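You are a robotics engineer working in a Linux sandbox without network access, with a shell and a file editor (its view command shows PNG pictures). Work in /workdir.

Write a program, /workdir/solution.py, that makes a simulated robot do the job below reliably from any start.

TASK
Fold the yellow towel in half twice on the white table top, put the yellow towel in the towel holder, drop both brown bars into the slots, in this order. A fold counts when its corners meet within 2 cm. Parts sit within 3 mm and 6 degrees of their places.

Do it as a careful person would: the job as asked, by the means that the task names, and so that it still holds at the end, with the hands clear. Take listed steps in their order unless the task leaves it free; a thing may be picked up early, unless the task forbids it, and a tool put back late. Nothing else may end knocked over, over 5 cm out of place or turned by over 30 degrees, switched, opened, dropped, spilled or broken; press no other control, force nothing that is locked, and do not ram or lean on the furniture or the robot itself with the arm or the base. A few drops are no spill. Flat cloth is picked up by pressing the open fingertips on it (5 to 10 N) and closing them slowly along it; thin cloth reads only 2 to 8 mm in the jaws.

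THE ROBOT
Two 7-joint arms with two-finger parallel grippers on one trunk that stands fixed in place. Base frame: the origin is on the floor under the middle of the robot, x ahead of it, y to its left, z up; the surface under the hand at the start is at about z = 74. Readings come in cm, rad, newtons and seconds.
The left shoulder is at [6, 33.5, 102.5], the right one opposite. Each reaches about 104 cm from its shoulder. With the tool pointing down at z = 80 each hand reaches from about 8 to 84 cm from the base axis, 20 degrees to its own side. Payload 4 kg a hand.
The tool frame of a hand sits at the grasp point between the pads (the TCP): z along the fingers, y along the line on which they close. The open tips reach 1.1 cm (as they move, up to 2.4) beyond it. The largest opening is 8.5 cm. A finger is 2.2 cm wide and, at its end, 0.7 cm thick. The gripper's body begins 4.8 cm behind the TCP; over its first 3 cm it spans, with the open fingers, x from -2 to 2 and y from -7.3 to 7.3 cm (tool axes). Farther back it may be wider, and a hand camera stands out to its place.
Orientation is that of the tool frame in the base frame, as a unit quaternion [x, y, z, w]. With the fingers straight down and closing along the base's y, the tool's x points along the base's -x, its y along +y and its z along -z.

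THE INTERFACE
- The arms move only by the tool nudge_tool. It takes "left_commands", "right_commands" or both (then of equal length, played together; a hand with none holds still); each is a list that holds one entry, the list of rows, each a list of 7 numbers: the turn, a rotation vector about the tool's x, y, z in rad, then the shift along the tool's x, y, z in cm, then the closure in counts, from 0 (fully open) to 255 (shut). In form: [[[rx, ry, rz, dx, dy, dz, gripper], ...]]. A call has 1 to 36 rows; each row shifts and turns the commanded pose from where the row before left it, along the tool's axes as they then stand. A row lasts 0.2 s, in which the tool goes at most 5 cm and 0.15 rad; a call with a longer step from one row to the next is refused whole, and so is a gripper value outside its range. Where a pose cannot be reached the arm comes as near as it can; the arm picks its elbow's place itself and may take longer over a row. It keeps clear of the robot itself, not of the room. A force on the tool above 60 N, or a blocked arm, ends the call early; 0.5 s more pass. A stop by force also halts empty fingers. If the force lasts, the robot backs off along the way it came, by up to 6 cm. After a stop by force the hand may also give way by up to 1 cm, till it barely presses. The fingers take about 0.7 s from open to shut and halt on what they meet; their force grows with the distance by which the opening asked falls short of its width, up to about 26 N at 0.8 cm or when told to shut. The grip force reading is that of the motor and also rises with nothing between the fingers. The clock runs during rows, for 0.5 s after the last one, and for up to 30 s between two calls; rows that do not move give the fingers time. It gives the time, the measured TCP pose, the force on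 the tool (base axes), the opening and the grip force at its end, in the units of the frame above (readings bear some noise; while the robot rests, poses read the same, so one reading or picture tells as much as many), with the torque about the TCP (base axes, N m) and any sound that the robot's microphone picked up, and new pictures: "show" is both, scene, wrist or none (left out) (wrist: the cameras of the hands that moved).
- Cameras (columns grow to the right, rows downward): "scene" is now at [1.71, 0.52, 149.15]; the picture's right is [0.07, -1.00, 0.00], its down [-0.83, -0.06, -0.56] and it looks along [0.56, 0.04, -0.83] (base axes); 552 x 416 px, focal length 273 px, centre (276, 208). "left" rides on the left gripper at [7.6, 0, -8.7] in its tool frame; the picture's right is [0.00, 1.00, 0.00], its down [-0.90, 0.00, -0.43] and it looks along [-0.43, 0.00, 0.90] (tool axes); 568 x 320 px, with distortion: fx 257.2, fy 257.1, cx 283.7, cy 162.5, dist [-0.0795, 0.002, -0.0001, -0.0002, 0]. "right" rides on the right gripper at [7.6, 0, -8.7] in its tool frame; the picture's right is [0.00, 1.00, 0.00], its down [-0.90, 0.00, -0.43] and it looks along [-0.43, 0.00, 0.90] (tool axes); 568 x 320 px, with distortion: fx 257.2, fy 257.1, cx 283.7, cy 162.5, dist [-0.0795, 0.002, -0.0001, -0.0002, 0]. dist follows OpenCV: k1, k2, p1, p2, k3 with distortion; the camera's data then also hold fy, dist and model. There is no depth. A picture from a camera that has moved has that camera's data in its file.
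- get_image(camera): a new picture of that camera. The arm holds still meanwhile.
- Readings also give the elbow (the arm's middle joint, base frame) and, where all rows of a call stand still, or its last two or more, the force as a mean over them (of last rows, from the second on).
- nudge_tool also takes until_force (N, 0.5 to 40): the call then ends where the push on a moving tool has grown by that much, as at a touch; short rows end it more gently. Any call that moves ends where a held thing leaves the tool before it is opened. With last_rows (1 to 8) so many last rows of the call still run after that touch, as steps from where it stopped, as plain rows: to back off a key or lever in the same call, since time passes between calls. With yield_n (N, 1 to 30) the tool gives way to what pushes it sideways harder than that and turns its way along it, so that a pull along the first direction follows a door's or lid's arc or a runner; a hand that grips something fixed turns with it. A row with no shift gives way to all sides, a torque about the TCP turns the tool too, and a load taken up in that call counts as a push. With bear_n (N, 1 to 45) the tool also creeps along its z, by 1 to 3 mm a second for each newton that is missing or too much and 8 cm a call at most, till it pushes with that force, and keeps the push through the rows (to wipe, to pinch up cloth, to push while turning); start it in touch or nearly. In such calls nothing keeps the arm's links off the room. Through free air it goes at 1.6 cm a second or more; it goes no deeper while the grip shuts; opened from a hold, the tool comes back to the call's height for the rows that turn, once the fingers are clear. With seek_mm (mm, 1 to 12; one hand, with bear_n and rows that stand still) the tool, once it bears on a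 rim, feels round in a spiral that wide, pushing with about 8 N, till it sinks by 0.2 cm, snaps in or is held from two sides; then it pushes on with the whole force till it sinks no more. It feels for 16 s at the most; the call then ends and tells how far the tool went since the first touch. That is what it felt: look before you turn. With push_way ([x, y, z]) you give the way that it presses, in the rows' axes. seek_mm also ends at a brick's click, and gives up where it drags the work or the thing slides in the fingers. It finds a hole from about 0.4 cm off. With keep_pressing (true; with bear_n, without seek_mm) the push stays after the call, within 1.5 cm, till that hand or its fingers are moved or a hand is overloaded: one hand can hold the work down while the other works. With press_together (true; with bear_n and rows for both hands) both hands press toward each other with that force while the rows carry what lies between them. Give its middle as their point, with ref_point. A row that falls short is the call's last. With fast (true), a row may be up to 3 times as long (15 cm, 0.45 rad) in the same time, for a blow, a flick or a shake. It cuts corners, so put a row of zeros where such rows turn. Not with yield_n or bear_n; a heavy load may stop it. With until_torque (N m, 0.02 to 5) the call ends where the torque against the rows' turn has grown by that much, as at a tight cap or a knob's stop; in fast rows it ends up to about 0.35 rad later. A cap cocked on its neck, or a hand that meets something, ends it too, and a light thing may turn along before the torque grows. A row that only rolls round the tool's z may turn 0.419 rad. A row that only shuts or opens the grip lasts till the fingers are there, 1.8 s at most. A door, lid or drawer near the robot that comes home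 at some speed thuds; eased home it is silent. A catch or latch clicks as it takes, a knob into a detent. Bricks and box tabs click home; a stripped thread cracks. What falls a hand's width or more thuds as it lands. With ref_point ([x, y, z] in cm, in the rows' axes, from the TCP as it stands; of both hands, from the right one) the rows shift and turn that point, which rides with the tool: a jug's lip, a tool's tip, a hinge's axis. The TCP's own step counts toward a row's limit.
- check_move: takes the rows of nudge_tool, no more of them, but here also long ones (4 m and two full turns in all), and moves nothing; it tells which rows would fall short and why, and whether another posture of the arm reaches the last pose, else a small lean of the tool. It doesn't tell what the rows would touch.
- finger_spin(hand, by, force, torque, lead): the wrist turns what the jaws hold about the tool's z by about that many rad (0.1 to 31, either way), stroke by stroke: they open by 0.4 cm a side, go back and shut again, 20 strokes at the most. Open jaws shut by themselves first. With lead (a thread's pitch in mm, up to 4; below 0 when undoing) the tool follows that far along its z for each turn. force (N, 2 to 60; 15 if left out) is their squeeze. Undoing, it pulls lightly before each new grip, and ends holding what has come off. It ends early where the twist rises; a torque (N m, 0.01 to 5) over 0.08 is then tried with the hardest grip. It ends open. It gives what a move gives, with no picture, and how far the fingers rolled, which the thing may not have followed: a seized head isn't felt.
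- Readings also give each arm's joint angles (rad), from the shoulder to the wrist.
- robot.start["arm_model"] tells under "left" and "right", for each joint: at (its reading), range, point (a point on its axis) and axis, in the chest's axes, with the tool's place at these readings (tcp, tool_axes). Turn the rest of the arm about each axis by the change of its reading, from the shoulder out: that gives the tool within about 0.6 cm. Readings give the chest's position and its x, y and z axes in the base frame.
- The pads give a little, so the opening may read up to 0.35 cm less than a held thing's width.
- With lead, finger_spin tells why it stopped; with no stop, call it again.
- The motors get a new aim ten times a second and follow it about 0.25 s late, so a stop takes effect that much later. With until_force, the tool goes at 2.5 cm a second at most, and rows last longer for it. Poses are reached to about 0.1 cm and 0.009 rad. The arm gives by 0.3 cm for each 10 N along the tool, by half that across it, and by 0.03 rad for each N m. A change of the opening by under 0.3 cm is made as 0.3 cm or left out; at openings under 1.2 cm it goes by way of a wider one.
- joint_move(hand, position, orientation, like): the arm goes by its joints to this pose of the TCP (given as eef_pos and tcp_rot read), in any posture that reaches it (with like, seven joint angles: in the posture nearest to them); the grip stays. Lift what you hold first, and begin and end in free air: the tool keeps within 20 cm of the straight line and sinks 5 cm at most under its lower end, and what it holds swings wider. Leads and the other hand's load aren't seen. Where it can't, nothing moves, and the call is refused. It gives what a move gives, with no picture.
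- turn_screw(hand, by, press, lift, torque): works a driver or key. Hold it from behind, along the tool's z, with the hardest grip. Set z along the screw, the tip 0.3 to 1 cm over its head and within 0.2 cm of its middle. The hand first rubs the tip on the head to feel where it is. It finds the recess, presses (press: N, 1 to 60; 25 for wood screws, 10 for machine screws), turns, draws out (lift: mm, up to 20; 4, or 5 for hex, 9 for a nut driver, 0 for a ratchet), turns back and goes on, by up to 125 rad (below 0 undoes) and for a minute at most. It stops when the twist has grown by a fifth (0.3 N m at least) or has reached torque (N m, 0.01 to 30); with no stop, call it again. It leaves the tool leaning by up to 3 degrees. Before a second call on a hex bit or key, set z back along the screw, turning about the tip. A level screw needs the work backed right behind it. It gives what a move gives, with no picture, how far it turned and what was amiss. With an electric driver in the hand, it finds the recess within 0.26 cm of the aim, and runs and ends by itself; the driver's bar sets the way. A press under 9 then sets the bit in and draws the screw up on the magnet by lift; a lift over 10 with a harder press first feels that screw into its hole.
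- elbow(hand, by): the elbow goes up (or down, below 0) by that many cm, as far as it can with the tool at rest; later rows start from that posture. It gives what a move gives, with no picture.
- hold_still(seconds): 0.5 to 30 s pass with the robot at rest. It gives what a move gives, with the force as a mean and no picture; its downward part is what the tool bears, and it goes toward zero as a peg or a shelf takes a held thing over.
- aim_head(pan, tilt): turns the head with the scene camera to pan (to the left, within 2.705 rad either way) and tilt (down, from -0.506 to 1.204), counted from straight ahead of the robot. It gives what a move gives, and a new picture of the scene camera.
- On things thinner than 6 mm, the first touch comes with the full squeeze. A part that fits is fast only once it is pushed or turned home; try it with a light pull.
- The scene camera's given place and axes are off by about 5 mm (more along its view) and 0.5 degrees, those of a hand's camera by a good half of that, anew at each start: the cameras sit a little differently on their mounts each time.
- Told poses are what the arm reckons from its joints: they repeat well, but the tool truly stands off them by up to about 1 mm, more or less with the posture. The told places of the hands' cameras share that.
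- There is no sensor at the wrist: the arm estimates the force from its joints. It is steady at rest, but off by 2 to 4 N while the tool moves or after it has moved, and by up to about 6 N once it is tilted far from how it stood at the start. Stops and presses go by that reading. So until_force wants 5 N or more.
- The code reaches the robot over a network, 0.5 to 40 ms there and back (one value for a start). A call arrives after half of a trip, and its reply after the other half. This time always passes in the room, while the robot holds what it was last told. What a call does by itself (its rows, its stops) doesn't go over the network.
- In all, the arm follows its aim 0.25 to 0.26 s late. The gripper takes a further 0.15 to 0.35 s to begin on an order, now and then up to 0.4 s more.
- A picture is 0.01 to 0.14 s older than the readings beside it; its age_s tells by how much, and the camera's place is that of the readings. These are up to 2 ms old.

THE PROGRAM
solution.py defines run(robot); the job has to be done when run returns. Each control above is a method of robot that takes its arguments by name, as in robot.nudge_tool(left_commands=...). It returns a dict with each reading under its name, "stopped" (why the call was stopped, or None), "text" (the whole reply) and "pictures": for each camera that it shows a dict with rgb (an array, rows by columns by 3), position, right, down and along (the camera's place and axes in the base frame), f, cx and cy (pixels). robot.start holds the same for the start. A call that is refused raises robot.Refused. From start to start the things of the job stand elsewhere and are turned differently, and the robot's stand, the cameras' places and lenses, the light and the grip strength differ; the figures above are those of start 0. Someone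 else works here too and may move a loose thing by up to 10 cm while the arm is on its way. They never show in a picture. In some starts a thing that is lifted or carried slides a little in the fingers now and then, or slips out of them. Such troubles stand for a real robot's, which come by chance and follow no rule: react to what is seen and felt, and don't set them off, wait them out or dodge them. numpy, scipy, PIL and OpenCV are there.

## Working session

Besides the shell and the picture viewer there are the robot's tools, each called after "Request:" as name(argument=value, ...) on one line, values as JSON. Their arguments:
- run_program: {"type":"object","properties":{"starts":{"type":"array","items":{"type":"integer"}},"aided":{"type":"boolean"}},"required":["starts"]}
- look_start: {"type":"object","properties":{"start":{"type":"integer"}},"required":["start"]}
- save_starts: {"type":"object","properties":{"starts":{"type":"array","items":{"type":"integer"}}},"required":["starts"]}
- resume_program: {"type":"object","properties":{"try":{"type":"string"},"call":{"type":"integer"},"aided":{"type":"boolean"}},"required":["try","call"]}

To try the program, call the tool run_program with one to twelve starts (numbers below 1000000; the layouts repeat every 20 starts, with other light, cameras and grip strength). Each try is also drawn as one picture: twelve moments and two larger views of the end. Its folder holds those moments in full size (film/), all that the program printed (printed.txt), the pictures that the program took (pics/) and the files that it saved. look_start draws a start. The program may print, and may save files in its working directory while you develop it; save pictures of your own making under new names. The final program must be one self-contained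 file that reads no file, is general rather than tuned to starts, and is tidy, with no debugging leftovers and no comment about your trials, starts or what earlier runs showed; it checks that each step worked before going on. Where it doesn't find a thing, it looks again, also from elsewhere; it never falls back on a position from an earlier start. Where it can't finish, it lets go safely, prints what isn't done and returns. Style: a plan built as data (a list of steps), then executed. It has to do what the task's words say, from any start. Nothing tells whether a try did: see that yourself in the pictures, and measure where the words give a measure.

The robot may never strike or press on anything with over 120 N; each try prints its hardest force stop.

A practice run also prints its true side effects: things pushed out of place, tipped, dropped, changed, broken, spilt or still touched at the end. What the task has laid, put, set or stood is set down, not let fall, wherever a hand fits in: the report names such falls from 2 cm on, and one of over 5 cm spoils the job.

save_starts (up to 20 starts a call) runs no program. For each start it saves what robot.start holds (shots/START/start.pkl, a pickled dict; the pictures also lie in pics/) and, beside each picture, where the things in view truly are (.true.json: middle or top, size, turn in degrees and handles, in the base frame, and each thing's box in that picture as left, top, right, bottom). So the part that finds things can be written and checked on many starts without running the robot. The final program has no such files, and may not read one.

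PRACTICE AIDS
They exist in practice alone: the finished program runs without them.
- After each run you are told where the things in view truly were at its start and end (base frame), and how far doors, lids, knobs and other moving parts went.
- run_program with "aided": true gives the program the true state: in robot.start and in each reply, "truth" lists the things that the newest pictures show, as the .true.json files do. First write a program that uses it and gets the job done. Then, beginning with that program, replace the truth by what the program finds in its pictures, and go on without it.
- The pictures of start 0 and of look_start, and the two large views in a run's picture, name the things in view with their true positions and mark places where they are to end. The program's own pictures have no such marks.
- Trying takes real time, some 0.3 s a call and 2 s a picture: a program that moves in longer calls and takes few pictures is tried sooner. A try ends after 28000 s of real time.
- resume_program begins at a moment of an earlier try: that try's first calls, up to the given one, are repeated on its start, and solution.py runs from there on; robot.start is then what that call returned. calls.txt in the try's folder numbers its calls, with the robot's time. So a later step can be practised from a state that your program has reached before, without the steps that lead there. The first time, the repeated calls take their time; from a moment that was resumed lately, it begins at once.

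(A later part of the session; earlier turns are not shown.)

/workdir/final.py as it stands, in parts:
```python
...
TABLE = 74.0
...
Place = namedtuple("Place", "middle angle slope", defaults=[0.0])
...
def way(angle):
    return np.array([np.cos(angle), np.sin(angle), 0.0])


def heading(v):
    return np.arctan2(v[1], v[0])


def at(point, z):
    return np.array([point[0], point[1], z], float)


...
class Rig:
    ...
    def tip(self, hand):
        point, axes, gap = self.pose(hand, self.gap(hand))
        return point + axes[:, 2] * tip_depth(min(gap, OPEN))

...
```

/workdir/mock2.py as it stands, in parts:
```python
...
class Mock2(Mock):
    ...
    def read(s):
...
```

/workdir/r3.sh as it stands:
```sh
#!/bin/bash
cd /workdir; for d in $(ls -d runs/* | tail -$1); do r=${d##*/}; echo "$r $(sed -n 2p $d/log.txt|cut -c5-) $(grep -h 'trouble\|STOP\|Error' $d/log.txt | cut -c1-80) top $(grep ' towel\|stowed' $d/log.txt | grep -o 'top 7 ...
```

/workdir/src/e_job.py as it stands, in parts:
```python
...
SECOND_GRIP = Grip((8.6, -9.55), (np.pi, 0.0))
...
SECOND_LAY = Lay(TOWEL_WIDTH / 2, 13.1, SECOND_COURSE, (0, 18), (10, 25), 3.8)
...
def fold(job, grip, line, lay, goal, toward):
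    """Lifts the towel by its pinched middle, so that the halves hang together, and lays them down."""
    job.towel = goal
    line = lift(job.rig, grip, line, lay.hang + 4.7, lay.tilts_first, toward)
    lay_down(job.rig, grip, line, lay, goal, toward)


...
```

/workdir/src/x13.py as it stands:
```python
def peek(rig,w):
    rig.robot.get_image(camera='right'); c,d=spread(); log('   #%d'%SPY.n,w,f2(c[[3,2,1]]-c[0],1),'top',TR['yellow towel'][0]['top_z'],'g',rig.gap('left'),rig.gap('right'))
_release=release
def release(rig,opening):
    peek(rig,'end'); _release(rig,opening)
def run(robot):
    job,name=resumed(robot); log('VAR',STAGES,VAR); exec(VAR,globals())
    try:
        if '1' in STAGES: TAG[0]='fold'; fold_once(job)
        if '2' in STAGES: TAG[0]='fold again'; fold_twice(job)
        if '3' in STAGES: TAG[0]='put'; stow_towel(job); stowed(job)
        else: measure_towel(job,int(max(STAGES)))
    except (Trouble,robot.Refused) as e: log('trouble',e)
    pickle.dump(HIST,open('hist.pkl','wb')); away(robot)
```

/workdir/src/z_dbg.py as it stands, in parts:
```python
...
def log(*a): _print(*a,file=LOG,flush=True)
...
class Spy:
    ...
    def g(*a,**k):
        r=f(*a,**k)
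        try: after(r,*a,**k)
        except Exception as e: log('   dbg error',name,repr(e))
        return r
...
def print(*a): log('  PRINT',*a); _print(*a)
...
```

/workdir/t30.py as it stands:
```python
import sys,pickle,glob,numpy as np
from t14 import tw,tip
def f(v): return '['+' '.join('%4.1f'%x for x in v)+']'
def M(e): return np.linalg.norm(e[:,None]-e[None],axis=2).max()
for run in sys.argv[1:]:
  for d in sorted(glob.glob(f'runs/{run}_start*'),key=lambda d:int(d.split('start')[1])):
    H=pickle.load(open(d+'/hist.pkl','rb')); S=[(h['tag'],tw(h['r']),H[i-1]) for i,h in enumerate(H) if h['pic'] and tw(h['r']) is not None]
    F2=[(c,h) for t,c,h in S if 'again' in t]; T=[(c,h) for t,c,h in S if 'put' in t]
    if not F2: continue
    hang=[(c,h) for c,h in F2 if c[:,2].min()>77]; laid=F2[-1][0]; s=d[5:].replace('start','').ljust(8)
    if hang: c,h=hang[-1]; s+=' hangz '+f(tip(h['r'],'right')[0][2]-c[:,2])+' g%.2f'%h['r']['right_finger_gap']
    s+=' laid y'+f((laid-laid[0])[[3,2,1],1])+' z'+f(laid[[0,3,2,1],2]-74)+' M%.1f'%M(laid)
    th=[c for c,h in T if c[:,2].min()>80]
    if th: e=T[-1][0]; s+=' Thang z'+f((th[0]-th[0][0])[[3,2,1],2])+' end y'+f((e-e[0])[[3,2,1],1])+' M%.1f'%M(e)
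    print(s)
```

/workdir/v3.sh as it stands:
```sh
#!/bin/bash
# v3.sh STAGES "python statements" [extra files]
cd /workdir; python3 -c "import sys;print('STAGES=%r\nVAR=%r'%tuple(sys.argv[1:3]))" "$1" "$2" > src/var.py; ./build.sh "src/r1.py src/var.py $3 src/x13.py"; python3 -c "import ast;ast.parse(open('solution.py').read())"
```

```bash
cd /workdir && cat idx.py sh2.py; python3 idx.py 083_140 44 48 51 56 58 2>&1 | tail; ls runs/083_start140/pics | grep png | tr '\n' ' '
```

```text
# idx.py run_start [from] : calls with picture files
import sys,glob,re,json
r,s=sys.argv[1].split('_'); d=f'runs/{r}_start{s}'; a=int(sys.argv[2]) if len(sys.argv)>2 else 0
fs=[f for f in sorted(glob.glob(d+'/pics/*.png')) if '/000_' not in f]; out=[]; k=0
for l in open(d+'/calls.txt'):
    n,t,_,name=l.split()[:4]
    if name in('get_image','aim_head'):
        f=fs[k]; k+=1; j=json.load(open(f[:-4]+'.json'))
        if int(n)>=a: out.append('%s@%d:%s%s(%d,%d,%d)'%(n,float(t),f.split('/')[-1][:3],f.split('_')[-1][0],*j['position']) if 'scene' not in f else '%s@%d:%ss'%(n,float(t),f.split('/')[-1][:3]))
print(' '.join(out))
# sh2.py cols scale run_start:file[:crop] ...
import sys,cv2,numpy as np,glob
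cols=int(sys.argv[1]); sc=float(sys.argv[2]); ims=[]
for a in sys.argv[3:]:
    run,n,*crop=a.split(':'); r,s=run.split('_'); d=f'runs/{r}_start{s}'
    f=glob.glob(f'{d}/film/{n[1:]}*.png')[0] if n[0]=='f' else glob.glob(f'{d}/pics/{int(n):03d}*.png')[0]
    im=cv2.imread(f)
    if crop: x0,y0,x1,y1=map(int,crop[0].split(',')); im=im[y0:y1,x0:x1]
    im=cv2.resize(im,None,fx=sc,fy=sc,interpolation=cv2.INTER_CUBIC if sc>1 else cv2.INTER_AREA); cv2.putText(im,f'{run}:{n}',(3,14),0,0.5,(0,0,255),1); ims.append(im)
h=max(i.shape[0] for i in ims); w=max(i.shape[1] for i in ims); M=np.zeros((-(-len(ims)//cols)*h,cols*w,3),np.uint8)
for k,i in enumerate(ims): M[k//cols*h:k//cols*h+i.shape[0],k%cols*w:k%cols*w+i.shape[1]]=i
cv2.imwrite('/workdir/v/a.png',M)
46@89:058l(70,7,104) 50@92:063l(70,7,104) 54@96:067l(73,4,94) 61@109:076r(40,4,85) 64@112:079r(40,4,86) 80@144:099l(69,7,104) 84@147:103l(70,7,104) 88@150:107l(73,4,94) 95@164:116r(40,3,85) 98@165:119r(40,3,86) 100@168:121r(40,0,102) 110@191:133l(70,8,104) 114@194:138l(71,9,104) 118@196:142l(71,10,104) 124@212:149r(2,-70,101) 125@214:150s
000_left.png 000_right.png 000_scene.png 003_scene.png 007_left.png 010_left.png 014_left.png 018_left.png 021_left.png 023_scene.png 029_left.png 033_left.png 041_right.png 044_right.png 058_left.png 063_left.png 067_left.png 076_right.png 079_right.png 099_left.png 103_left.png 107_left.png 116_right.png 119_right.png 121_right.png 133_left.png 138_left.png 142_left.png 149_right.png 150_scene.png 
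```

```bash
cd /workdir && cat > t34.py <<'E'
# F1 outcome versus F2 pinch
import sys,glob,re
for d in sorted(glob.glob('runs/0[5-9]*_start*'))+sorted(glob.glob('runs/1*_start*')):
    if int(d[5:8])<int(sys.argv[1]): continue
    try: L=open(d+'/log.txt').read()
    except: continue
    if 'fold the towel in half again' not in L: continue
    a,b=L.split('fold the towel in half again',1)
    h=re.findall(r'hang (\S+) gaps (\S+) (\S+)',a); t=re.findall(r'own (\S+) F1 (\S+) (\S+) M \S+ top (\S+)',a); g=re.findall(r'hang (\S+) gaps (\S+) (\S+)',b)
    if h and t and g:
        H=eval(h[-1][0]); o=eval(t[-1][0])
        print(d[5:].replace('start','').ljust(8),'hz',[x[2] for x in H],'g',h[-1][1],h[-1][2],'dx %.1f %.1f'%(o[0][0],o[1][0]-o[2][0]),'top',t[-1][3],'F2 g',g[0][1],g[0][2],'FAIL'*(float(g[0][2])<0.295))
E
python3 t34.py 62
```

```text
067_60   hz [0.1, 1.1, 0.9] g 0.23 0.23 dx 0.8 0.6 top 75.4 F2 g 0.49 0.49 
067_61   hz [0.0, 0.3, 0.2] g 0.24 0.24 dx 0.3 0.5 top 75.2 F2 g 0.36 0.48 
067_62   hz [0.1, 0.4, 0.3] g 0.26 0.26 dx 0.5 0.7 top 75.5 F2 g 0.48 0.58 
067_63   hz [0.0, 0.2, 0.1] g 0.25 0.25 dx 0.3 0.5 top 75.2 F2 g 0.65 0.4 
067_64   hz [0.0, 0.6, 2.4] g 0.24 0.24 dx 0.4 0.1 top 75.3 F2 g 0.36 0.65 
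067_65   hz [0.0, 0.5, 0.5] g 0.23 0.23 dx 0.5 0.4 top 75.3 F2 g 0.49 0.55 
067_66   hz [0.0, 0.9, 1.2] g 0.25 0.25 dx 0.8 1.5 top 76.4 F2 g 0.37 0.47 
067_67   hz [0.6, 0.1, 0.0] g 0.24 0.24 dx 1.5 0.8 top 76.6 F2 g 0.4 0.4 
067_68   hz [0.0, 0.7, 0.6] g 0.25 0.25 dx 0.6 1.0 top 75.5 F2 g 0.43 0.43 
067_69   hz [0.0, 0.5, 0.4] g 0.23 0.23 dx 0.5 0.8 top 75.4 F2 g 1.08 0.48 
067_70   hz [0.0, 0.4, 0.3] g 0.2 0.23 dx 0.5 0.6 top 75.4 F2 g 0.65 0.4 
067_71   hz [0.0, 0.2, 0.0] g 0.24 0.24 dx 0.6 0.7 top 75.4 F2 g 0.59 0.53 
070_80   hz [0.0, 0.6, 0.5] g 0.27 0.27 dx 0.8 0.5 top 75.4 F2 g 0.48 0.45 
070_81   hz [0.0, 0.4, 0.3] g 0.28 0.28 dx 0.3 0.3 top 75.7 F2 g 0.36 0.39 
070_82   hz [0.0, 0.5, 0.3] g 0.28 0.28 dx 0.4 0.5 top 75.2 F2 g 0.39 0.44 
070_83   hz [0.0, 0.3, 0.1] g 0.26 0.26 dx 1.1 0.4 top 75.5 F2 g 0.36 0.43 
070_84   hz [0.0, 0.8, 0.7] g 0.27 0.24 dx 0.4 0.5 top 75.1 F2 g 0.48 0.24 FAIL
070_85   hz [0.0, 0.2, 0.1] g 0.28 0.28 dx 0.3 0.5 top 75.2 F2 g 0.48 0.2 FAIL
070_86   hz [0.0, 0.6, 0.5] g 0.27 0.24 dx 0.4 0.6 top 75.3 F2 g 0.32 0.35 
070_87   hz [0.1, 0.5, 0.4] g 0.28 0.28 dx 0.6 0.5 top 75.3 F2 g 0.45 0.45 
070_88   hz [0.0, 0.7, 0.6] g 0.29 0.29 dx 0.4 0.3 top 75.2 F2 g 0.48 0.43 
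070_89   hz [0.0, 0.4, 0.3] g 0.23 0.23 dx 0.3 0.5 top 75.3 F2 g 0.35 0.41 
070_90   hz [0.0, 0.7, 0.6] g 0.28 0.28 dx 0.4 0.6 top 75.3 F2 g 0.4 0.19 FAIL
070_91   hz [0.0, 0.4, 0.2] g 0.28 0.28 dx 0.3 0.6 top 75.2 F2 g 0.2 0.32 
071_100  hz [0.0, 0.3, 0.1] g 0.29 0.24 dx 0.9 0.7 top 75.5 F2 g 0.4 0.35 
071_101  hz [0.0, 0.5, 0.4] g 0.29 0.29 dx 0.3 0.5 top 75.2 F2 g 0.32 0.48 
071_102  hz [0.0, 0.4, 0.2] g 0.27 0.27 dx 0.5 0.5 top 75.2 F2 g 0.23 0.49 
071_103  hz [0.1, 0.2, 0.1] g 0.24 0.29 dx 0.3 0.4 top 75.1 F2 g 0.43 0.4 
071_92   hz [0.0, -0.1, -0.2] g 0.28 0.28 dx 0.4 0.3 top 75.2 F2 g 0.48 0.4 
071_93   hz [0.0, 0.5, 0.3] g 0.23 0.27 dx 0.7 0.5 top 75.3 F2 g 0.36 0.44 
071_94   hz [0.0, 0.2, 0.1] g 0.29 0.29 dx 0.5 0.5 top 75.1 F2 g 0.41 0.43 
071_95   hz [0.0, 0.1, 0.0] g 0.28 0.28 dx 0.3 0.4 top 75.2 F2 g 0.47 0.4 
071_96   hz [0.0, 0.2, 0.2] g 0.28 0.28 dx 0.3 0.5 top 75.2 F2 g 0.2 0.28 FAIL
071_97   hz [0.0, 0.4, 0.3] g 0.29 0.24 dx 0.5 0.4 top 75.3 F2 g 0.4 0.4 
071_98   hz [0.0, 0.3, 0.1] g 0.24 0.24 dx 0.3 0.7 top 75.3 F2 g 0.36 0.48 
071_99   hz [0.0, 0.3, 0.3] g 0.27 0.31 dx 0.4 0.5 top 75.2 F2 g 0.35 0.39 
081_110  hz [0.0, 0.7, 0.6] g 0.28 0.24 dx 0.4 0.5 top 75.2 F2 g 0.4 0.36 
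081_111  hz [0.0, 0.0, -0.1] g 0.3 0.3 dx 0.3 0.5 top 75.2 F2 g 0.48 0.37 
081_112  hz [0.0, 0.1, 0.0] g 0.29 0.29 dx 0.3 0.6 top 75.2 F2 g 0.23 0.39 
081_113  hz [0.0, 0.4, 0.2] g 0.28 0.28 dx 0.4 0.5 top 75.2 F2 g 0.35 0.49 
081_114  hz [0.0, 0.0, -0.2] g 0.27 0.27 dx 0.5 0.5 top 75.2 F2 g 0.35 0.32 
081_115  hz [0.0, 0.4, 0.4] g 0.29 0.29 dx 0.3 0.4 top 75.2 F2 g 0.43 0.43 
081_116  hz [0.0, 0.6, 0.5] g 0.25 0.29 dx 0.3 0.4 top 75.3 F2 g 0.36 0.43 
081_117  hz [0.0, 0.4, 0.4] g 0.29 0.29 dx 0.4 0.5 top 75.2 F2 g 0.4 0.4 
081_118  hz [0.0, 0.4, 0.3] g 0.27 0.27 dx 0.3 0.5 top 75.2 F2 g 0.49 0.41 
081_119  hz [0.0, 0.4, 0.3] g 0.28 0.24 dx 0.3 0.5 top 75.3 F2 g 0.48 0.41 
081_120  hz [0.0, 0.4, 0.1] g 0.28 0.28 dx 0.6 0.6 top 75.3 F2 g 0.53 0.38 
081_125  hz [0.0, 0.2, 0.2] g 0.24 0.28 dx 0.3 0.4 top 75.2 F2 g 0.44 0.52 
083_140  hz [0.1, 0.9, 0.5] g 0.28 0.24 dx 0.6 1.2 top 75.7 F2 g 0.28 0.24 FAIL
083_141  hz [0.0, 0.5, 0.4] g 0.29 0.29 dx 0.3 0.5 top 75.3 F2 g 0.43 0.52 
083_143  hz [0.0, 0.2, 0.1] g 0.28 0.28 dx 0.5 0.4 top 75.2 F2 g 0.48 0.4 
083_144  hz [0.0, 0.5, 0.4] g 0.23 0.28 dx 0.5 0.7 top 75.3 F2 g 0.32 0.44 
083_145  hz [0.0, 0.7, 0.6] g 0.24 0.28 dx 0.4 0.4 top 75.1 F2 g 0.32 0.48 
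083_147  hz [0.2, 0.8, 0.7] g 0.28 0.28 dx 0.6 0.4 top 75.3 F2 g 0.48 0.48 
083_151  hz [0.1, 0.2, 0.1] g 0.28 0.28 dx 0.5 0.3 top 75.2 F2 g 0.49 0.45 
083_152  hz [0.0, -0.1, -0.2] g 0.28 0.28 dx 0.3 0.4 top 75.2 F2 g 0.36 0.48 
083_158  hz [0.0, 0.7, 0.3] g 0.28 0.2 dx 0.5 1.2 top 75.6 F2 g 0.28 0.24 FAIL
083_159  hz [0.0, 0.4, 0.2] g 0.29 0.29 dx 0.3 0.5 top 75.3 F2 g 0.35 0.35 
```

```bash
cd /workdir && python3 idx.py 083_158 44; python3 idx.py 083_151 44; python3 sh2.py 3 1 083_140:63 083_140:76 083_140:79 083_140:99 083_140:116 083_140:119 083_158:67 083_158:80 083_158:83 083_151:63 083_151:76 083_151:79
```

```text
48@100:061l(59,13,104) 52@103:066l(58,12,104) 55@107:069l(62,9,94) 60@121:076r(29,9,85) 62@123:078r(28,9,86) 76@145:095l(58,12,104) 80@148:099l(59,12,104) 83@152:102l(62,10,94) 88@167:109r(29,9,85) 90@169:111r(29,9,86) 104@191:127l(58,12,104) 108@193:131l(59,12,104) 111@197:135l(62,9,94) 116@211:141r(29,10,85) 118@213:143r(29,9,86) 132@235:159l(59,12,104) 138@252:166r(3,-70,101) 139@254:167s
44@93:055l(65,7,104) 48@96:060l(64,7,104) 51@100:063l(68,4,94) 56@114:070r(35,4,85) 58@116:072r(34,4,86) 60@118:075r(34,1,102) 70@142:087l(65,7,104) 74@145:092l(64,8,104) 78@148:096l(67,1,93) 83@162:102r(35,3,85) 85@166:104r(34,2,102) 90@177:110l(70,32,103) 98@203:120l(53,20,101) 104@213:127r(2,-70,101) 105@215:128sTraceback (most recent call last):
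  File "/workdir/sh2.py", line 6, in <module>
    f=glob.glob(f'{d}/film/{n[1:]}*.png')[0] if n[0]=='f' else glob.glob(f'{d}/pics/{int(n):03d}*.png')[0]
                                                               ~~~~~~~~~~~~~~~~~~~~~~~~~~~~~~~~~~~~~~~~^^^
IndexError: list index out of range
```

```bash
cd /workdir && python3 sh2.py 3 1 083_140:63 083_140:76 083_140:79 083_140:99 083_140:116 083_140:119 083_158:66 083_158:76 083_158:78 083_151:60 083_151:70 083_151:72
```

```text
(no output)
```

View /workdir/v/a.png

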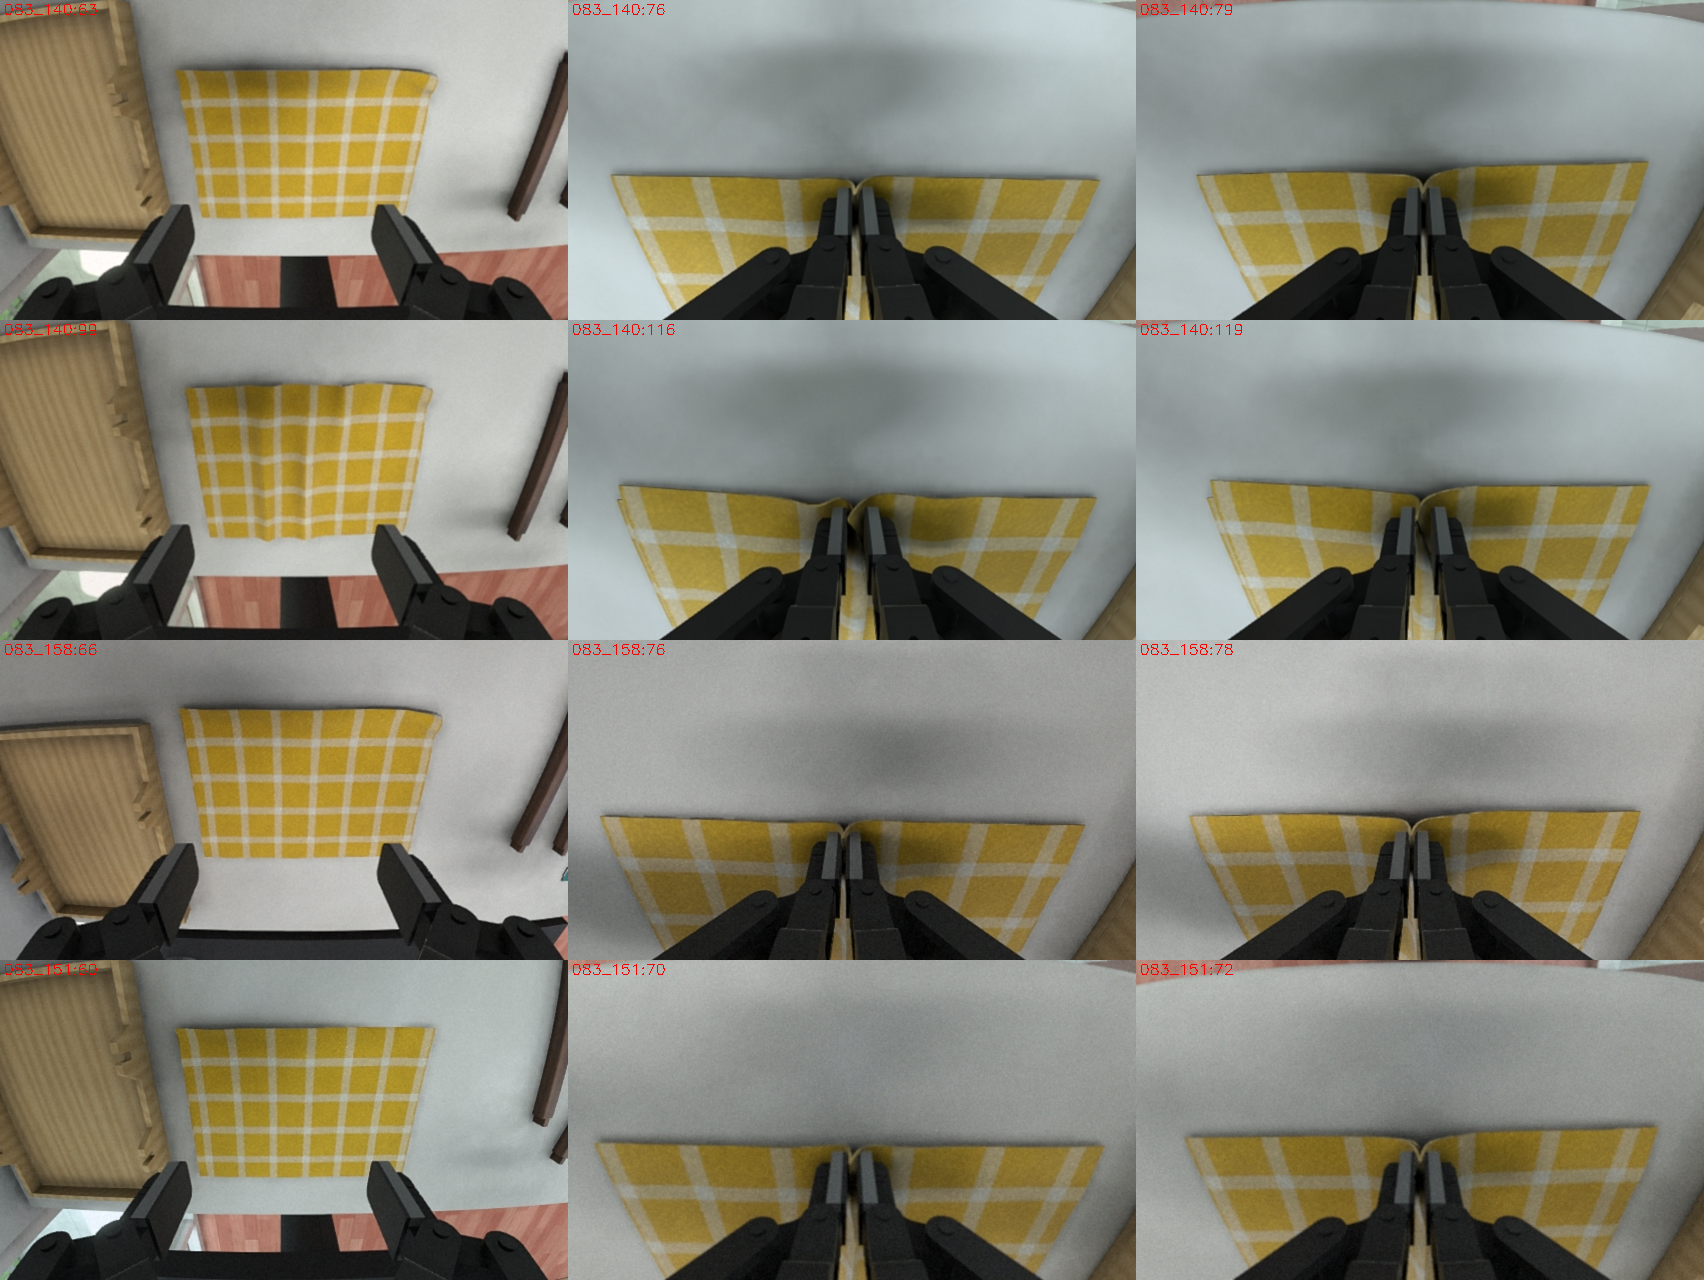

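```bash
cd /workdir && for r in 070_start84 070_start85 070_start90 071_start96 070_start91 070_start86; do echo == $r; sed -n '/fold the towel in half again/,/put the towel/p' runs/$r/log.txt | grep -v "towel sides.*F1 0.. 0.. M [23]" | cut -c1-150; done; grep -l "lower layer" runs/*/printed.txt; git log --oneline 2>/dev/null | head -3; ls *.md notes* 2>/dev/null
```

```text
== 070_start84
#44 t=91 fold the towel in half again
   #56 gaps 0.48 0.27 11.4 4.5
   #58 hang [[1.3,1.7,-0.1],[1.6,-27.4,-0.1],[0.6,-26.5,0.0]] gaps 0.48 0.24 11.7 4.1
  PRINT fold the towel in half again: the lower layer is not in the fingers
 #72 towel sides [21.0,29.1,20.1,29.0] mid-err [0.2,-0.2] own [[1.2,1.7,-0.1],[1.4,-27.8,-0.1],[0.6,-27.1,0.0]] F1 2.1 1.1 M 29.5 top 75.6
 #76 towel sides [21.1,29.3,20.3,29.1] mid-err [0.1,-0.2] own [[1.2,1.7,-0.1],[1.4,-27.8,-0.1],[0.6,-27.1,0.0]] F1 2.1 1.1 M 29.5 top 75.6
   #84 gaps 0.33 0.39 41.8 41.8
   #86 hang [[0.8,1.4,-0.1],[1.9,-23.6,-0.1],[1.4,-23.2,0.0]] gaps 0.33 0.36 41.6 42.1
   #88 hang [[1.3,-0.6,-2.2],[0.4,-1.3,-1.8],[0.1,-1.5,-1.7]] gaps 0.33 0.36 41.6 41.2
 #98 towel sides [20.9,15.6,20.9,14.4] mid-err [-0.2,0.1] own [[1.4,1.6,-0.3],[0.5,0.9,-0.4],[0.2,0.5,-0.5]] F1 2.1 0.5 M 2.1 top 75.8
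#98 t=181 put the towel in the holder
== 070_start85
#44 t=89 fold the towel in half again
   #56 gaps 0.48 0.44 8.9 4.6
   #58 hang [[0.6,0.7,-0.2],[0.6,-26.5,-0.2],[0.4,-26.7,0.0]] gaps 0.48 0.2 7.9 35.5
   #62 STOP stopped in row 4 (right hand): the held thing left the tool; the commanded pose is now the measured one
  PRINT fold the towel in half again: stopped in row 4 (right hand): the held thing left the tool; the commanded pose is now the measured one
   #84 gaps 0.32 0.76 35.7 33.3
   #86 hang [[0.9,1.2,-0.1],[1.7,-24.3,-0.1],[1.4,-24.5,0.1]] gaps 0.32 0.36 35.9 35.7
   #88 hang [[1.4,-0.1,-2.2],[1.6,-0.9,-2.0],[1.4,-1.1,-1.9]] gaps 0.32 0.36 35.6 36.2
 #98 towel sides [22.0,16.3,20.7,14.7] mid-err [-0.6,0.1] own [[1.6,1.7,0.1],[1.6,1.1,0.0],[1.6,0.4,-0.2]] F1 2.3 0.7 M 2.3 top 75.9
#98 t=175 put the towel in the holder
== 070_start90
#44 t=101 fold the towel in half again
   #56 gaps 0.4 0.4 20.8 3.1
   #58 hang [[1.3,1.4,-0.1],[1.0,-27.1,-0.1],[0.2,-26.4,0.0]] gaps 0.4 0.19 21.3 20.7
  PRINT fold the towel in half again: the lower layer is not in the fingers
 #72 towel sides [20.8,29.4,20.4,28.8] mid-err [0.1,-0.1] own [[1.2,1.4,-0.1],[0.6,-28.3,-0.1],[-0.2,-27.5,0.0]] F1 1.8 1.1 M 29.7 top 75.4
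 #76 towel sides [20.9,29.6,20.6,29.0] mid-err [-0.1,-0.1] own [[1.2,1.4,-0.1],[0.6,-28.3,-0.1],[-0.2,-27.5,0.0]] F1 1.8 1.1 M 29.7 top 75.4
   #84 gaps 1.05 1.12 19.2 20.6
   #86 hang [[1.1,1.3,-0.1],[0.9,-25.6,-0.1],[0.2,-25.1,0.1]] gaps 1.05 1.12 18.4 20.8
   #88 hang [[15.3,5.4,-6.2],[13.9,-8.5,-6.2],[0.6,-2.9,-1.9]] gaps 1.05 1.12 18.2 20.6
 #98 towel sides [27.2,20.0,20.1,18.1] mid-err [-0.1,1.7] own [[16.9,7.2,-0.1],[15.3,-3.5,-0.1],[1.0,1.4,-0.1]] F1 18.4 15.1 M 18.4 top 79.0
 #102 towel sides [28.7,18.0,20.1,21.0] mid-err [0.2,1.7] own [[16.9,7.2,-0.1],[15.3,-3.5,-0.1],[1.0,1.4,-0.1]] F1 18.4 15.1 M 18.4 top 79.0
  PRINT fold the towel in half again: the towel does not lie folded once
 #106 towel sides [28.1,18.2,20.1,20.4] mid-err [0.2,1.7] own [[16.9,7.2,-0.1],[15.3,-3.5,-0.1],[1.0,1.4,-0.1]] F1 18.4 15.1 M 18.4 top 79.0
  PRINT Not done: fold the towel in half again; put the towel in the holder
== 071_start96
#44 t=92 fold the towel in half again
   #56 gaps 0.31 0.31 5.2 8.5
   #58 hang [[0.5,0.2,-0.1],[0.7,-26.0,-0.1],[0.4,-26.3,0.1]] gaps 0.2 0.28 44.1 7.2
  PRINT fold the towel in half again: the lower layer is not in the fingers
   #84 gaps 0.28 0.39 7.1 10.9
   #86 hang [[0.5,0.1,-0.1],[-0.5,-25.9,-0.1],[-0.7,-26.6,0.1]] gaps 0.28 0.39 6.6 9.9
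   #88 hang [[0.9,-0.4,-0.4],[0.8,-1.0,-0.3],[0.3,-1.7,0.0]] gaps 0.28 0.39 6.8 9.9
 #98 towel sides [20.8,15.1,21.3,15.1] mid-err [-0.0,0.0] own [[0.8,0.1,-0.1],[0.7,-0.2,-0.3],[0.1,-1.3,-0.4]] F1 0.8 1.3 M 1.6 top 76.1
#98 t=181 put the towel in the holder
== 070_start91
#44 t=91 fold the towel in half again
   #56 gaps 0.32 0.4 4.1 6.7
   #58 hang [[0.6,0.3,-0.1],[1.1,-25.9,-0.1],[0.8,-26.3,0.1]] gaps 0.2 0.32 32.6 4.0
  PRINT fold the towel in half again: the lower layer is not in the fingers
   #84 gaps 0.48 0.52 8.2 6.4
   #86 hang [[0.9,1.1,-0.1],[2.0,-24.4,-0.1],[1.8,-25.0,0.1]] gaps 0.48 0.44 7.9 3.4
   #88 hang [[1.3,-0.4,-2.0],[1.4,-0.7,-1.8],[1.2,-1.0,-1.9]] gaps 0.48 0.44 7.9 3.0
 #98 towel sides [22.0,15.4,20.6,15.1] mid-err [-0.3,0.2] own [[1.3,1.6,0.0],[1.4,1.0,-0.2],[1.2,0.8,-0.3]] F1 2.1 0.3 M 2.1 top 75.9
#98 t=182 put the towel in the holder
== 070_start86
#44 t=90 fold the towel in half again
   #56 gaps 0.32 0.35 38.9 38.6
   #58 hang [[0.5,0.0,-0.1],[0.7,-26.0,-0.1],[0.3,-26.3,0.1]] gaps 0.32 0.35 38.8 38.6
   #60 hang [[0.5,-0.5,-0.1],[0.7,-2.1,-0.2],[0.1,-2.2,0.0]] gaps 0.32 0.35 38.6 38.9
 #70 towel sides [20.6,14.9,21.5,15.1] mid-err [-0.2,-0.1] own [[0.4,-0.1,-0.2],[0.5,-0.5,-0.4],[0.0,-1.3,-0.5]] F1 0.5 0.9 M 1.4 top 75.6
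#70 t=137 put the towel in the holder
runs/067_start63/printed.txt
runs/067_start67/printed.txt
runs/067_start70/printed.txt
runs/070_start84/printed.txt
runs/070_start90/printed.txt
runs/070_start91/printed.txt
runs/071_start96/printed.txt
runs/083_start140/printed.txt
runs/083_start158/printed.txt
```

```bash
cd /workdir && for r in $(ls runs | cut -c1-3 | uniq | tail -45); do d=$(ls -d runs/${r}_* | head -1); n=$(ls -d runs/${r}_* | wc -l); echo "$r n=$n $(grep -h '^SECOND_GAP\|^SECOND_GRIP\|^SECOND_PRESS' $d/solution.py | tr '\n' ' ' | sed 's/SECOND_//g; s/np\.//g' | cut -c1-90) | $(grep -h '^VARS\?=' $d/solution.py | cut -c1-170)"; done
```

```text
039 n=1 GRIP = Grip((8.6, -8.6), (pi, 0.0), 0.0) GAP, SHIFT, HEM_INSET = 4.3, 0.0, 2.15  | VAR={2:dict(dx=-0.3,hold=0.48,erel=4.0,tilt=15)}
040 n=1 GRIP = Grip((8.6, -8.6), (pi, 0.0), 0.0) GAP, SHIFT, HEM_INSET = 4.3, 0.0, 2.15  | VAR={1:dict()}
041 n=1 GRIP = Grip((8.6, -8.6), (pi, 0.0), 0.0) GAP, SHIFT, HEM_INSET = 4.3, 0.0, 2.15  | VAR={2:dict(n=10,tl=(15,50),back=5,low=1.2)}
042 n=1 GRIP = Grip((8.6, -8.6), (pi, 0.0), 0.0) GAP, SHIFT, HEM_INSET = 4.3, 0.0, 2.15  | VAR={2:dict(n=10,tl=(15,50),back=5,low=1.2)}
043 n=1 GRIP = Grip((8.6, -8.6), (pi, 0.0), 0.0) GAP, SHIFT, HEM_INSET = 4.3, 0.0, 2.15  | VAR={2:dict(first=0.1,rin=4.0,n=10,tl=(15,50),back=5,low=1.2)}
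044 n=1 GRIP = Grip((8.6, -8.6), (pi, 0.0), 0.0) GAP, SHIFT, HEM_INSET = 4.3, 0.0, 2.15  | VAR={2:dict(first=0.1,rin=4.0,n=10,tl=(15,50),back=5,low=1.2)}
045 n=1 GRIP = Grip((8.6, -8.6), (pi, 0.0), 0.0) GAP, SHIFT, HEM_INSET = 4.3, 0.0, 2.15  | VAR={2:dict(first=2.0,rin=7.6,n=8,tl=(15,50),back=5,low=1.2)}
046 n=1 GRIP = Grip((8.6, -8.6), (pi, 0.0), 0.0) GAP, SHIFT, HEM_INSET = 4.3, 0.0, 2.15  | VAR={2:dict(first=0.1,rin=7.6,rgap=3.2,n=6,tl=(15,50),back=5,low=1.2)}
047 n=1 GRIP = Grip((8.6, -8.6), (pi, 0.0), 0.0) GAP, SHIFT, HEM_INSET = 4.3, 0.0, 2.15  | VAR={2:dict(first=0.1,rin=7.6,rgap=3.2,n=6,tl=(15,50),back=5,low=1.2)}
048 n=1 GRIP = Grip((8.6, -8.6), (pi, 0.0), 0.0) GAP, SHIFT, HEM_INSET = 4.3, 0.0, 2.15  | 
049 n=1 GRIP = Grip((8.6, -8.6), (pi, 0.0), 0.0) GAP, SHIFT, HEM_INSET = 4.3, 0.0, 2.15  | VAR=dict()
050 n=1 GRIP = Grip((8.6, -8.6), (pi, 0.0), 0.0) GAP, SHIFT, HEM_INSET = 4.3, 0.0, 2.15  | VAR=dict(a=7.5,b=11.25)
051 n=1 GRIP = Grip((8.6, -8.6), (pi, 0.0), 0.0) GAP, SHIFT, HEM_INSET = 4.3, 0.0, 2.15  | VAR=dict(a=9.4,b=9.4,lean=10,d=2.4,t0=(-33,36),t1=(-22,48))
052 n=1 GRIP = Grip((8.6, -8.6), (pi, 0.0), 0.0) GAP, SHIFT, HEM_INSET = 4.3, 0.0, 2.15  | VAR=dict(a=9.4,b=9.4,lean=5,film=1)
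053 n=1 GRIP = Grip((8.6, -8.6), (pi, 0.0), 0.0) GAP, SHIFT, HEM_INSET = 4.3, 0.0, 2.15  | VAR=dict(a=9.4,b=9.4,lean=0,d=2.4,t0=(-35,35),t1=(-18,52),pre=0,pull=0,n=18)
054 n=1 GRIP = Grip((8.6, -8.6), (pi, 0.0), 0.0) GAP, SHIFT, HEM_INSET = 4.3, 0.0, 2.15  | VAR=dict(a=9.4,b=9.4,lean=0,d=2.4,t0=(-35,35),t1=(-18,52),pre=0,pull=0,n=18)
055 n=1 GRIP = Grip((8.6, -8.6), (pi, 0.0), 0.0) GAP, SHIFT, HEM_INSET = 4.3, 0.0, 2.15  | VAR=dict(a=9.4,b=9.4,lean=0,d=2.4,t0=(-35,35),t1=(-18,52),pre=0,pull=0,n=18)
056 n=12 GRIP = Grip((8.6, -8.6), (pi, 0.0))  | 
057 n=1 GRIP = Grip((8.6, -8.6), (pi, 0.0))  | VAR='HEM_INSET=0.7; SECOND_GRIP=SECOND_GRIP._replace(spans=(8.6,-10.05))'
058 n=1 GRIP = Grip((8.6, -8.6), (pi, 0.0))  | VAR='HEM_INSET=0.7; SECOND_GRIP=SECOND_GRIP._replace(spans=(8.6,-10.05))'
059 n=1 GRIP = Grip((8.6, -8.6), (pi, 0.0))  | VAR='SECOND_PINCH=SECOND_PINCH._replace(gap=8.0,rows=16); SECOND_LAY=SECOND_LAY._replace(hang=11.25)'
060 n=1 GRIP = Grip((8.6, -8.6), (pi, 0.0))  | VAR='SECOND_PINCH=SECOND_PINCH._replace(gap=8.0,rows=16); SECOND_LAY=SECOND_LAY._replace(hang=11.25)'
061 n=12 GRIP = Grip((8.6, -8.6), (pi, 0.0))  | VARS=['pass', 'FIRST_GAP=8.0; FIRST_LAY=FIRST_LAY._replace(hang=17.2,tilts_last=(30,30),low=1.2,release=2.4)']
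062 n=1 GRIP = Grip((8.6, -8.6), (pi, 0.0))  | VAR='pass'
063 n=1 GRIP = Grip((8.6, -8.6), (pi, 0.0))  | VAR='pass'
064 n=1 GRIP = Grip((8.6, -8.6), (pi, 0.0))  | VAR='pass'
065 n=1 GRIP = Grip((8.6, -8.6), (pi, 0.0))  | VAR='pass'
066 n=1 GRIP = Grip((8.6, -8.6), (pi, 0.0))  | VAR='pass'
067 n=12 GRIP = Grip((8.6, -8.6), (pi, 0.0))  | VARS=[(1,['SPINE_INSET=7.6','SPINE_INSET=8.1']),(2,['SECOND_GAP=8.0','SECOND_GAP=8.45']),(4,['FIRST_GRIP=Grip((13.1,-13.7),(np.pi,-np.pi))','FIRST_GAP=4.7','FIRST_GRIP=Gr
068 n=1 GRIP = Grip((8.6, -8.6), (pi, 0.0))  | VAR='ORD=[0.35,0,0.35,0]'
069 n=1 GRIP = Grip((8.6, -8.6), (pi, 0.0))  | VAR='ORD=[1.3,0,0]'
070 n=12 GRIP = Grip((8.6, -8.6), (pi, 0.0))  | VARS=[(1,['SECOND_PRESS=7','SECOND_PRESS=12']),(2,['SECOND_GRIP=Grip((8.6,-9.55),(np.pi,0))','pass','SECOND_GRIP=Grip((8.6,-7.65),(np.pi,0))'])]
071 n=12 GRIP = Grip((8.6, -9.55), (pi, 0.0)) GAP, PRESS, SHIFT = 4.3, 10, 0.0  | 
072 n=1 GRIP = Grip((8.6, -9.55), (pi, 0.0)) GAP, PRESS = 4.3, 10  | VAR='pass'
073 n=1 GRIP = Grip((8.6, -9.55), (pi, 0.0)) GAP, PRESS = 4.3, 10  | VAR='pass'
074 n=1 GRIP = Grip((8.6, -9.55), (pi, 0.0)) GAP, PRESS = 4.3, 10  | VAR='pass'
075 n=10 GRIP = Grip((8.6, -9.55), (pi, 0.0)) GAP, PRESS = 4.3, 10  | 
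076 n=1 GRIP = Grip((8.6, -9.55), (pi, 0.0)) GAP, PRESS = 4.3, 10  | VAR='pass'
077 n=1 GRIP = Grip((8.6, -9.55), (pi, 0.0)) GAP, PRESS = 4.3, 10  | VAR='pass'
078 n=1 GRIP = Grip((8.6, -9.55), (pi, 0.0)) GAP, PRESS = 4.3, 10  | VAR='SECOND_LAY=SECOND_LAY._replace(tilts_last=(15,45))'
079 n=1 GRIP = Grip((8.6, -9.55), (pi, 0.0)) GAP, PRESS = 4.3, 10  | VAR='pass'
080 n=1 GRIP = Grip((8.6, -9.55), (pi, 0.0)) GAP, PRESS = 4.3, 10  | VAR='TAIL[13.1]=[(0,3.2),(1,3.2),(3.3,0.9),(8.3,0.9)]'
081 n=12 GRIP = Grip((8.6, -9.55), (pi, 0.0)) GAP, PRESS = 4.3, 10  | 
082 n=1 GRIP = Grip((8.6, -9.55), (pi, 0.0)) GAP, PRESS = 4.3, 10  | VAR='pass'
083 n=10 GRIP = Grip((8.6, -9.55), (pi, 0.0)) GAP, PRESS = 4.3, 10  | VARS=[(1,['pass'])]
```

```bash
cd /workdir && python3 mkres2.py 083_140:57 083_158:61 071_96:57 > src/r1.py && cat > src/x21.py <<'E'
def fold_twice(job):
    rig=job.rig; a,b=rig.tip('left'),rig.tip('right'); angle=heading(a-b); line=Place(at(a-way(angle)*8.6,TABLE),angle)
    fold(job, SECOND_GRIP, line, SECOND_LAY, job.bench, -Y)
E
./v3.sh 23 "pass" src/x21.py
```

```text
(no output)
```

Request:
resume_program(try="083_start140", call=57, aided=true)

```text
start 140: the program ran to its end; ended at 117 s after 7 calls; force stops 0; side effects: none; picture: runs/084_start140/film.png
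truly, at the start (base frame, cm): yellow towel middle [60.0, -1.5, 74.1], its own corners [[74.6, 19.3, 74.1], [45.4, 19.3, 74.1], [45.4, -22.1, 74.1], [74.7, -22.4, 74.1]], 99% lying open; white table top top [73.5, -21.5, 74.0], turned 90.0 degrees; towel holder top [59.0, 35.5, 74.8], turned 90.0 degrees; holder bar middle [58.5, -27.9, 75.0], turned -179.0 degrees; holder bar middle [60.3, -37.7, 75.0], turned 179.0 degrees; towel holder middle [59.0, 35.5, 77.0], turned -90.0 degrees; teal mailer left inner wall middle [53.5, -43.8, 74.1], turned to 0.0 degrees (shut 90.0, open 0.0); teal mailer left wall top middle [53.5, -46.7, 74.1], turned to 0.0 degrees (shut 90.0, open 0.0); teal mailer left outer wall middle [53.5, -49.7, 74.1], turned to -0.0 degrees (shut 90.0, open 0.0); teal mailer left front ear middle [45.6, -50.4, 74.1], turned to -0.0 degrees (shut 90.0, open 0.0); teal mailer left back ear middle [61.4, -50.4, 74.1], turned to 0.0 degrees (shut 90.0, open 0.0); teal mailer left lid wing middle [69.6, -51.6, 74.1], turned to 0.0 degrees (shut 90.0, open 0.0)
truly, at the end (base frame, cm): yellow towel middle [56.9, 4.5, 74.2], its own corners [[46.4, 19.3, 74.2], [46.7, -10.2, 74.1], [47.8, -10.3, 74.1], [47.1, 18.9, 74.1]], 50% lying open; white table top top [73.5, -21.5, 74.0], turned 90.0 degrees; towel holder top [59.0, 35.5, 74.8], turned 90.0 degrees; holder bar middle [58.5, -27.9, 75.0], turned -179.0 degrees; towel holder middle [59.0, 35.5, 77.0], turned -90.0 degrees
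truly, parts that move: teal mailer left inner wall turns from 90 (shut) to 0 (open) degrees: 0 at the start, 0 to 0 on the way, 0 at the end; teal mailer left wall top turns from 90 (shut) to 0 (open) degrees: 0 at the start, 0 to 0 on the way, 0 at the end; teal mailer left outer wall turns from 90 (shut) to 0 (open) degrees: -0 at the start, -0 to -0 on the way, -0 at the end; teal mailer left front ear turns from 90 (shut) to 0 (open) degrees: -0 at the start, -0 to -0 on the way, -0 at the end; teal mailer left back ear turns from 90 (shut) to 0 (open) degrees: 0 at the start, 0 to 0 on the way, 0 at the end; teal mailer left lid wing turns from 90 (shut) to 0 (open) degrees: 0 at the start, 0 to 0 on the way, 0 at the end; teal mailer front wall turns from 90 (shut) to 0 (open) degrees: 0 at the start, 0 to 0 on the way, 0 at the end; teal mailer right front ear turns from 90 (shut) to 0 (open) degrees: -0 at the start, -0 to -0 on the way, -0 at the end
```

Request:
resume_program(try="083_start158", call=61, aided=true)

```text
start 158: the program ran to its end; ended at 160 s after 18 calls; force stops 0; side effects: none; picture: runs/085_start158/film.png
truly, at the start (base frame, cm): yellow towel middle [38.2, 4.9, 74.1], its own corners [[54.9, 24.1, 74.1], [25.8, 27.1, 74.1], [21.5, -14.0, 74.1], [50.6, -17.4, 74.1]], 100% lying open; white table top top [53.5, -16.5, 74.0], turned 90.0 degrees; towel holder top [39.0, 40.5, 74.8], turned 90.0 degrees; holder bar middle [48.7, -23.0, 75.0], turned 176.0 degrees; holder bar middle [47.7, -30.1, 75.0], turned -177.0 degrees; towel holder middle [39.0, 40.5, 77.0], turned -90.0 degrees; teal mailer left inner wall middle [33.5, -38.8, 74.1], turned to 0.0 degrees (shut 90.0, open 0.0); teal mailer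 left lid wing middle [49.6, -46.6, 74.1], turned to 0.0 degrees (shut 90.0, open 0.0); teal mailer left back ear middle [41.4, -45.4, 74.1], turned to 0.0 degrees (shut 90.0, open 0.0); teal mailer left wall top middle [33.5, -41.8, 74.1], turned to 0.0 degrees (shut 90.0, open 0.0); teal mailer left outer wall middle [33.5, -44.7, 74.1], turned to -0.0 degrees (shut 90.0, open 0.0)
truly, at the end (base frame, cm): yellow towel middle [49.2, 12.8, 75.0], its own corners [[34.9, 17.7, 74.2], [35.4, 17.5, 74.1], [46.1, 14.3, 74.1], [58.1, 22.2, 74.1]], 33% lying open; white table top top [53.5, -16.5, 74.0], turned 90.0 degrees; towel holder top [39.0, 40.5, 74.8], turned 90.0 degrees; holder bar middle [48.7, -23.0, 75.0], turned 176.0 degrees; holder bar middle [47.7, -30.1, 75.0], turned -177.0 degrees; teal mailer right front ear middle [25.6, -66.6, 74.1], turned to -0.0 degrees (shut 90.0, open 0.0); teal mailer right inner wall middle [33.5, -73.2, 74.1], turned to 0.0 degrees (shut 90.0, open 0.0); teal mailer right wall top middle [33.5, -70.2, 74.1], turned to 0.0 degrees (shut 90.0, open 0.0); teal mailer front wall middle [25.5, -56.0, 74.1], turned to 0.0 degrees (shut 90.0, open 0.0); towel holder middle [39.0, 40.5, 77.0], turned -90.0 degrees; teal mailer right outer wall middle [33.5, -67.2, 74.1], turned to -0.0 degrees (shut 90.0, open 0.0); filter lever middle [28.6, -101.0, 74.9], turned -120.0 degrees; sesame brittle packet middle [38.5, -83.2, 75.3], turned -2.0 degrees; teal mailer middle [33.5, -56.0, 74.1], turned -90.0 degrees; teal mailer left front ear middle [25.6, -45.4, 74.1], turned to -0.0 degrees (shut 90.0, open 0.0)
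truly, parts that move: teal mailer left inner wall turns from 90 (shut) to 0 (open) degrees: 0 at the start, 0 to 0 on the way, 0 at the end; teal mailer left lid wing turns from 90 (shut) to 0 (open) degrees: 0 at the start, 0 to 0 on the way, 0 at the end; teal mailer left back ear turns from 90 (shut) to 0 (open) degrees: 0 at the start, 0 to 0 on the way, 0 at the end; teal mailer left wall top turns from 90 (shut) to 0 (open) degrees: 0 at the start, 0 to 0 on the way, 0 at the end; teal mailer left outer wall turns from 90 (shut) to 0 (open) degrees: -0 at the start, -0 to -0 on the way, -0 at the end; teal mailer back wall turns from 90 (shut) to 0 (open) degrees: -0 at the start, -0 to -0 on the way, -0 at the end; teal mailer right outer wall turns from 90 (shut) to 0 (open) degrees: -0 at the start, -0 to -0 on the way, -0 at the end; teal mailer right back ear turns from 90 (shut) to 0 (open) degrees: 0 at the start, 0 to 0 on the way, 0 at the end
```

```bash
cd /workdir && ./r3.sh 2
```

```text
084_start140 23 pass trouble a hand does not hold the towel top 
085_start158 23 pass trouble the towel does not lie folded twice top 77.9 
   #2 hang [[15.6,6.6,-4.8],[9.3,-6.7,-4.8],[0.6,-0.5,-0.4]] gaps 0.28 0.24 4.6 17.5
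   #5 end [[23.2,4.4,-0.1],[11.3,-3.6,-0.1],[0.6,-0.3,-0.1]] top 78.2 g 0.28 0.24
02:38:38
```

```bash
cd /workdir && python3 t30.py 067; grep -n "" runs/083_start140/calls.txt | sed -n 42,50p; python3 mkres2.py 083_140:43 083_158:47 071_96:43 > src/r1.py; ./v3.sh 2 "PLY=0; SECOND_GAP=5.8; SECOND_LAY=SECOND_LAY._replace(hang=12.2,course=[(r,h-0.9*(h>12)) for r,h in SECOND_COURSE])"
```

```text
067_60   hangz [11.7 11.9 12.0 12.1] g0.49 laid y[ 0.2 -0.2 -1.6] z[ 0.2  0.2  0.1  0.1] M1.8 Thang z[-1.7 -1.7 -0.3] end y[ 1.0  0.9 -1.1] M2.8
067_61   hangz [11.7 11.8 11.9 12.1] g0.48 laid y[ 0.5  0.0 -0.6] z[ 0.6  0.4  0.2  0.1] M1.3 Thang z[-0.7 -0.6 -0.8] end y[ 0.4  0.0  0.0] M0.8
067_62   hangz [10.4 11.8 11.4 10.5] g0.58 laid y[ 0.0  1.2  0.5] z[ 0.6  0.4  0.2  0.1] M1.8 Thang z[-0.2 -1.8 -2.7] end y[-0.6  0.7  0.8] M1.8
067_63   hangz [10.2 10.2 10.2 12.1] g0.53 laid y[ 1.8 -0.3 -0.7] z[ 0.6  0.4  0.2  0.1] M3.0 Thang z[-2.6 -1.3 -0.5] end y[ 2.8  1.2 -0.6] M4.1
067_64   hangz [10.8 12.0 12.2 12.4] g0.65 laid y[ 1.6  1.0  0.4] z[ 0.6  0.5  0.2  0.1] M1.8 Thang z[-2.0 -1.8 -2.2] end y[ 0.3  0.3  0.3] M1.2
067_65   hangz [11.7 11.8 11.8 12.0] g0.55 laid y[ 0.1 -0.3 -0.9] z[ 0.5  0.4  0.2  0.1] M1.1 Thang z[-0.2 -0.2 -0.2] end y[ 0.0 -0.1 -0.3] M0.5
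067_66   hangz [11.7 10.2 10.1 12.2] g0.47 laid y[ 0.5 -1.6 -2.0] z[ 0.3  0.1  0.2  0.1] M2.5 Thang z[-1.6 -0.1 -0.2] end y[ 0.4 -0.6 -0.5] M2.3
067_67   laid y[ 3.2 -0.7 -0.8] z[ 0.3  2.6  0.1  0.1] M17.3
067_68   laid y[ 1.5  0.0 -1.0] z[ 0.2  0.1  0.3  0.1] M4.2
067_69   hangz [11.9 12.2 12.2 12.2] g0.48 laid y[ 0.2 -0.2 -0.7] z[ 0.3  0.2  0.2  0.1] M2.0 Thang z[-0.2 -0.3 -0.4] end y[ 0.0  0.0 -0.1] M1.7
067_70   hangz [10.4 10.7 11.0 12.1] g0.59 laid y[ 1.9  0.8  0.2] z[ 0.4  0.5  0.2  0.1] M2.6 Thang z[-2.5 -1.9 -2.3] end y[ 2.0  1.1  1.3] M2.5
067_71   hangz [10.1 11.4 11.4 10.2] g0.53 laid y[ 0.1  0.5  0.4] z[ 0.6  0.4  0.2  0.1] M1.3 Thang z[-0.5 -1.0 -1.5] end y[ 0.2 -0.4 -0.3] M1.1
42:42 82.9 s nudge_tool
43:43 87.2 s joint_move
44:44 88.5 s nudge_tool
45:45 89.5 s hold_still
46:46 89.5 s get_image
47:47 90.4 s joint_move
48:48 91.2 s joint_move
49:49 92.2 s hold_still
50:50 92.2 s get_image
```

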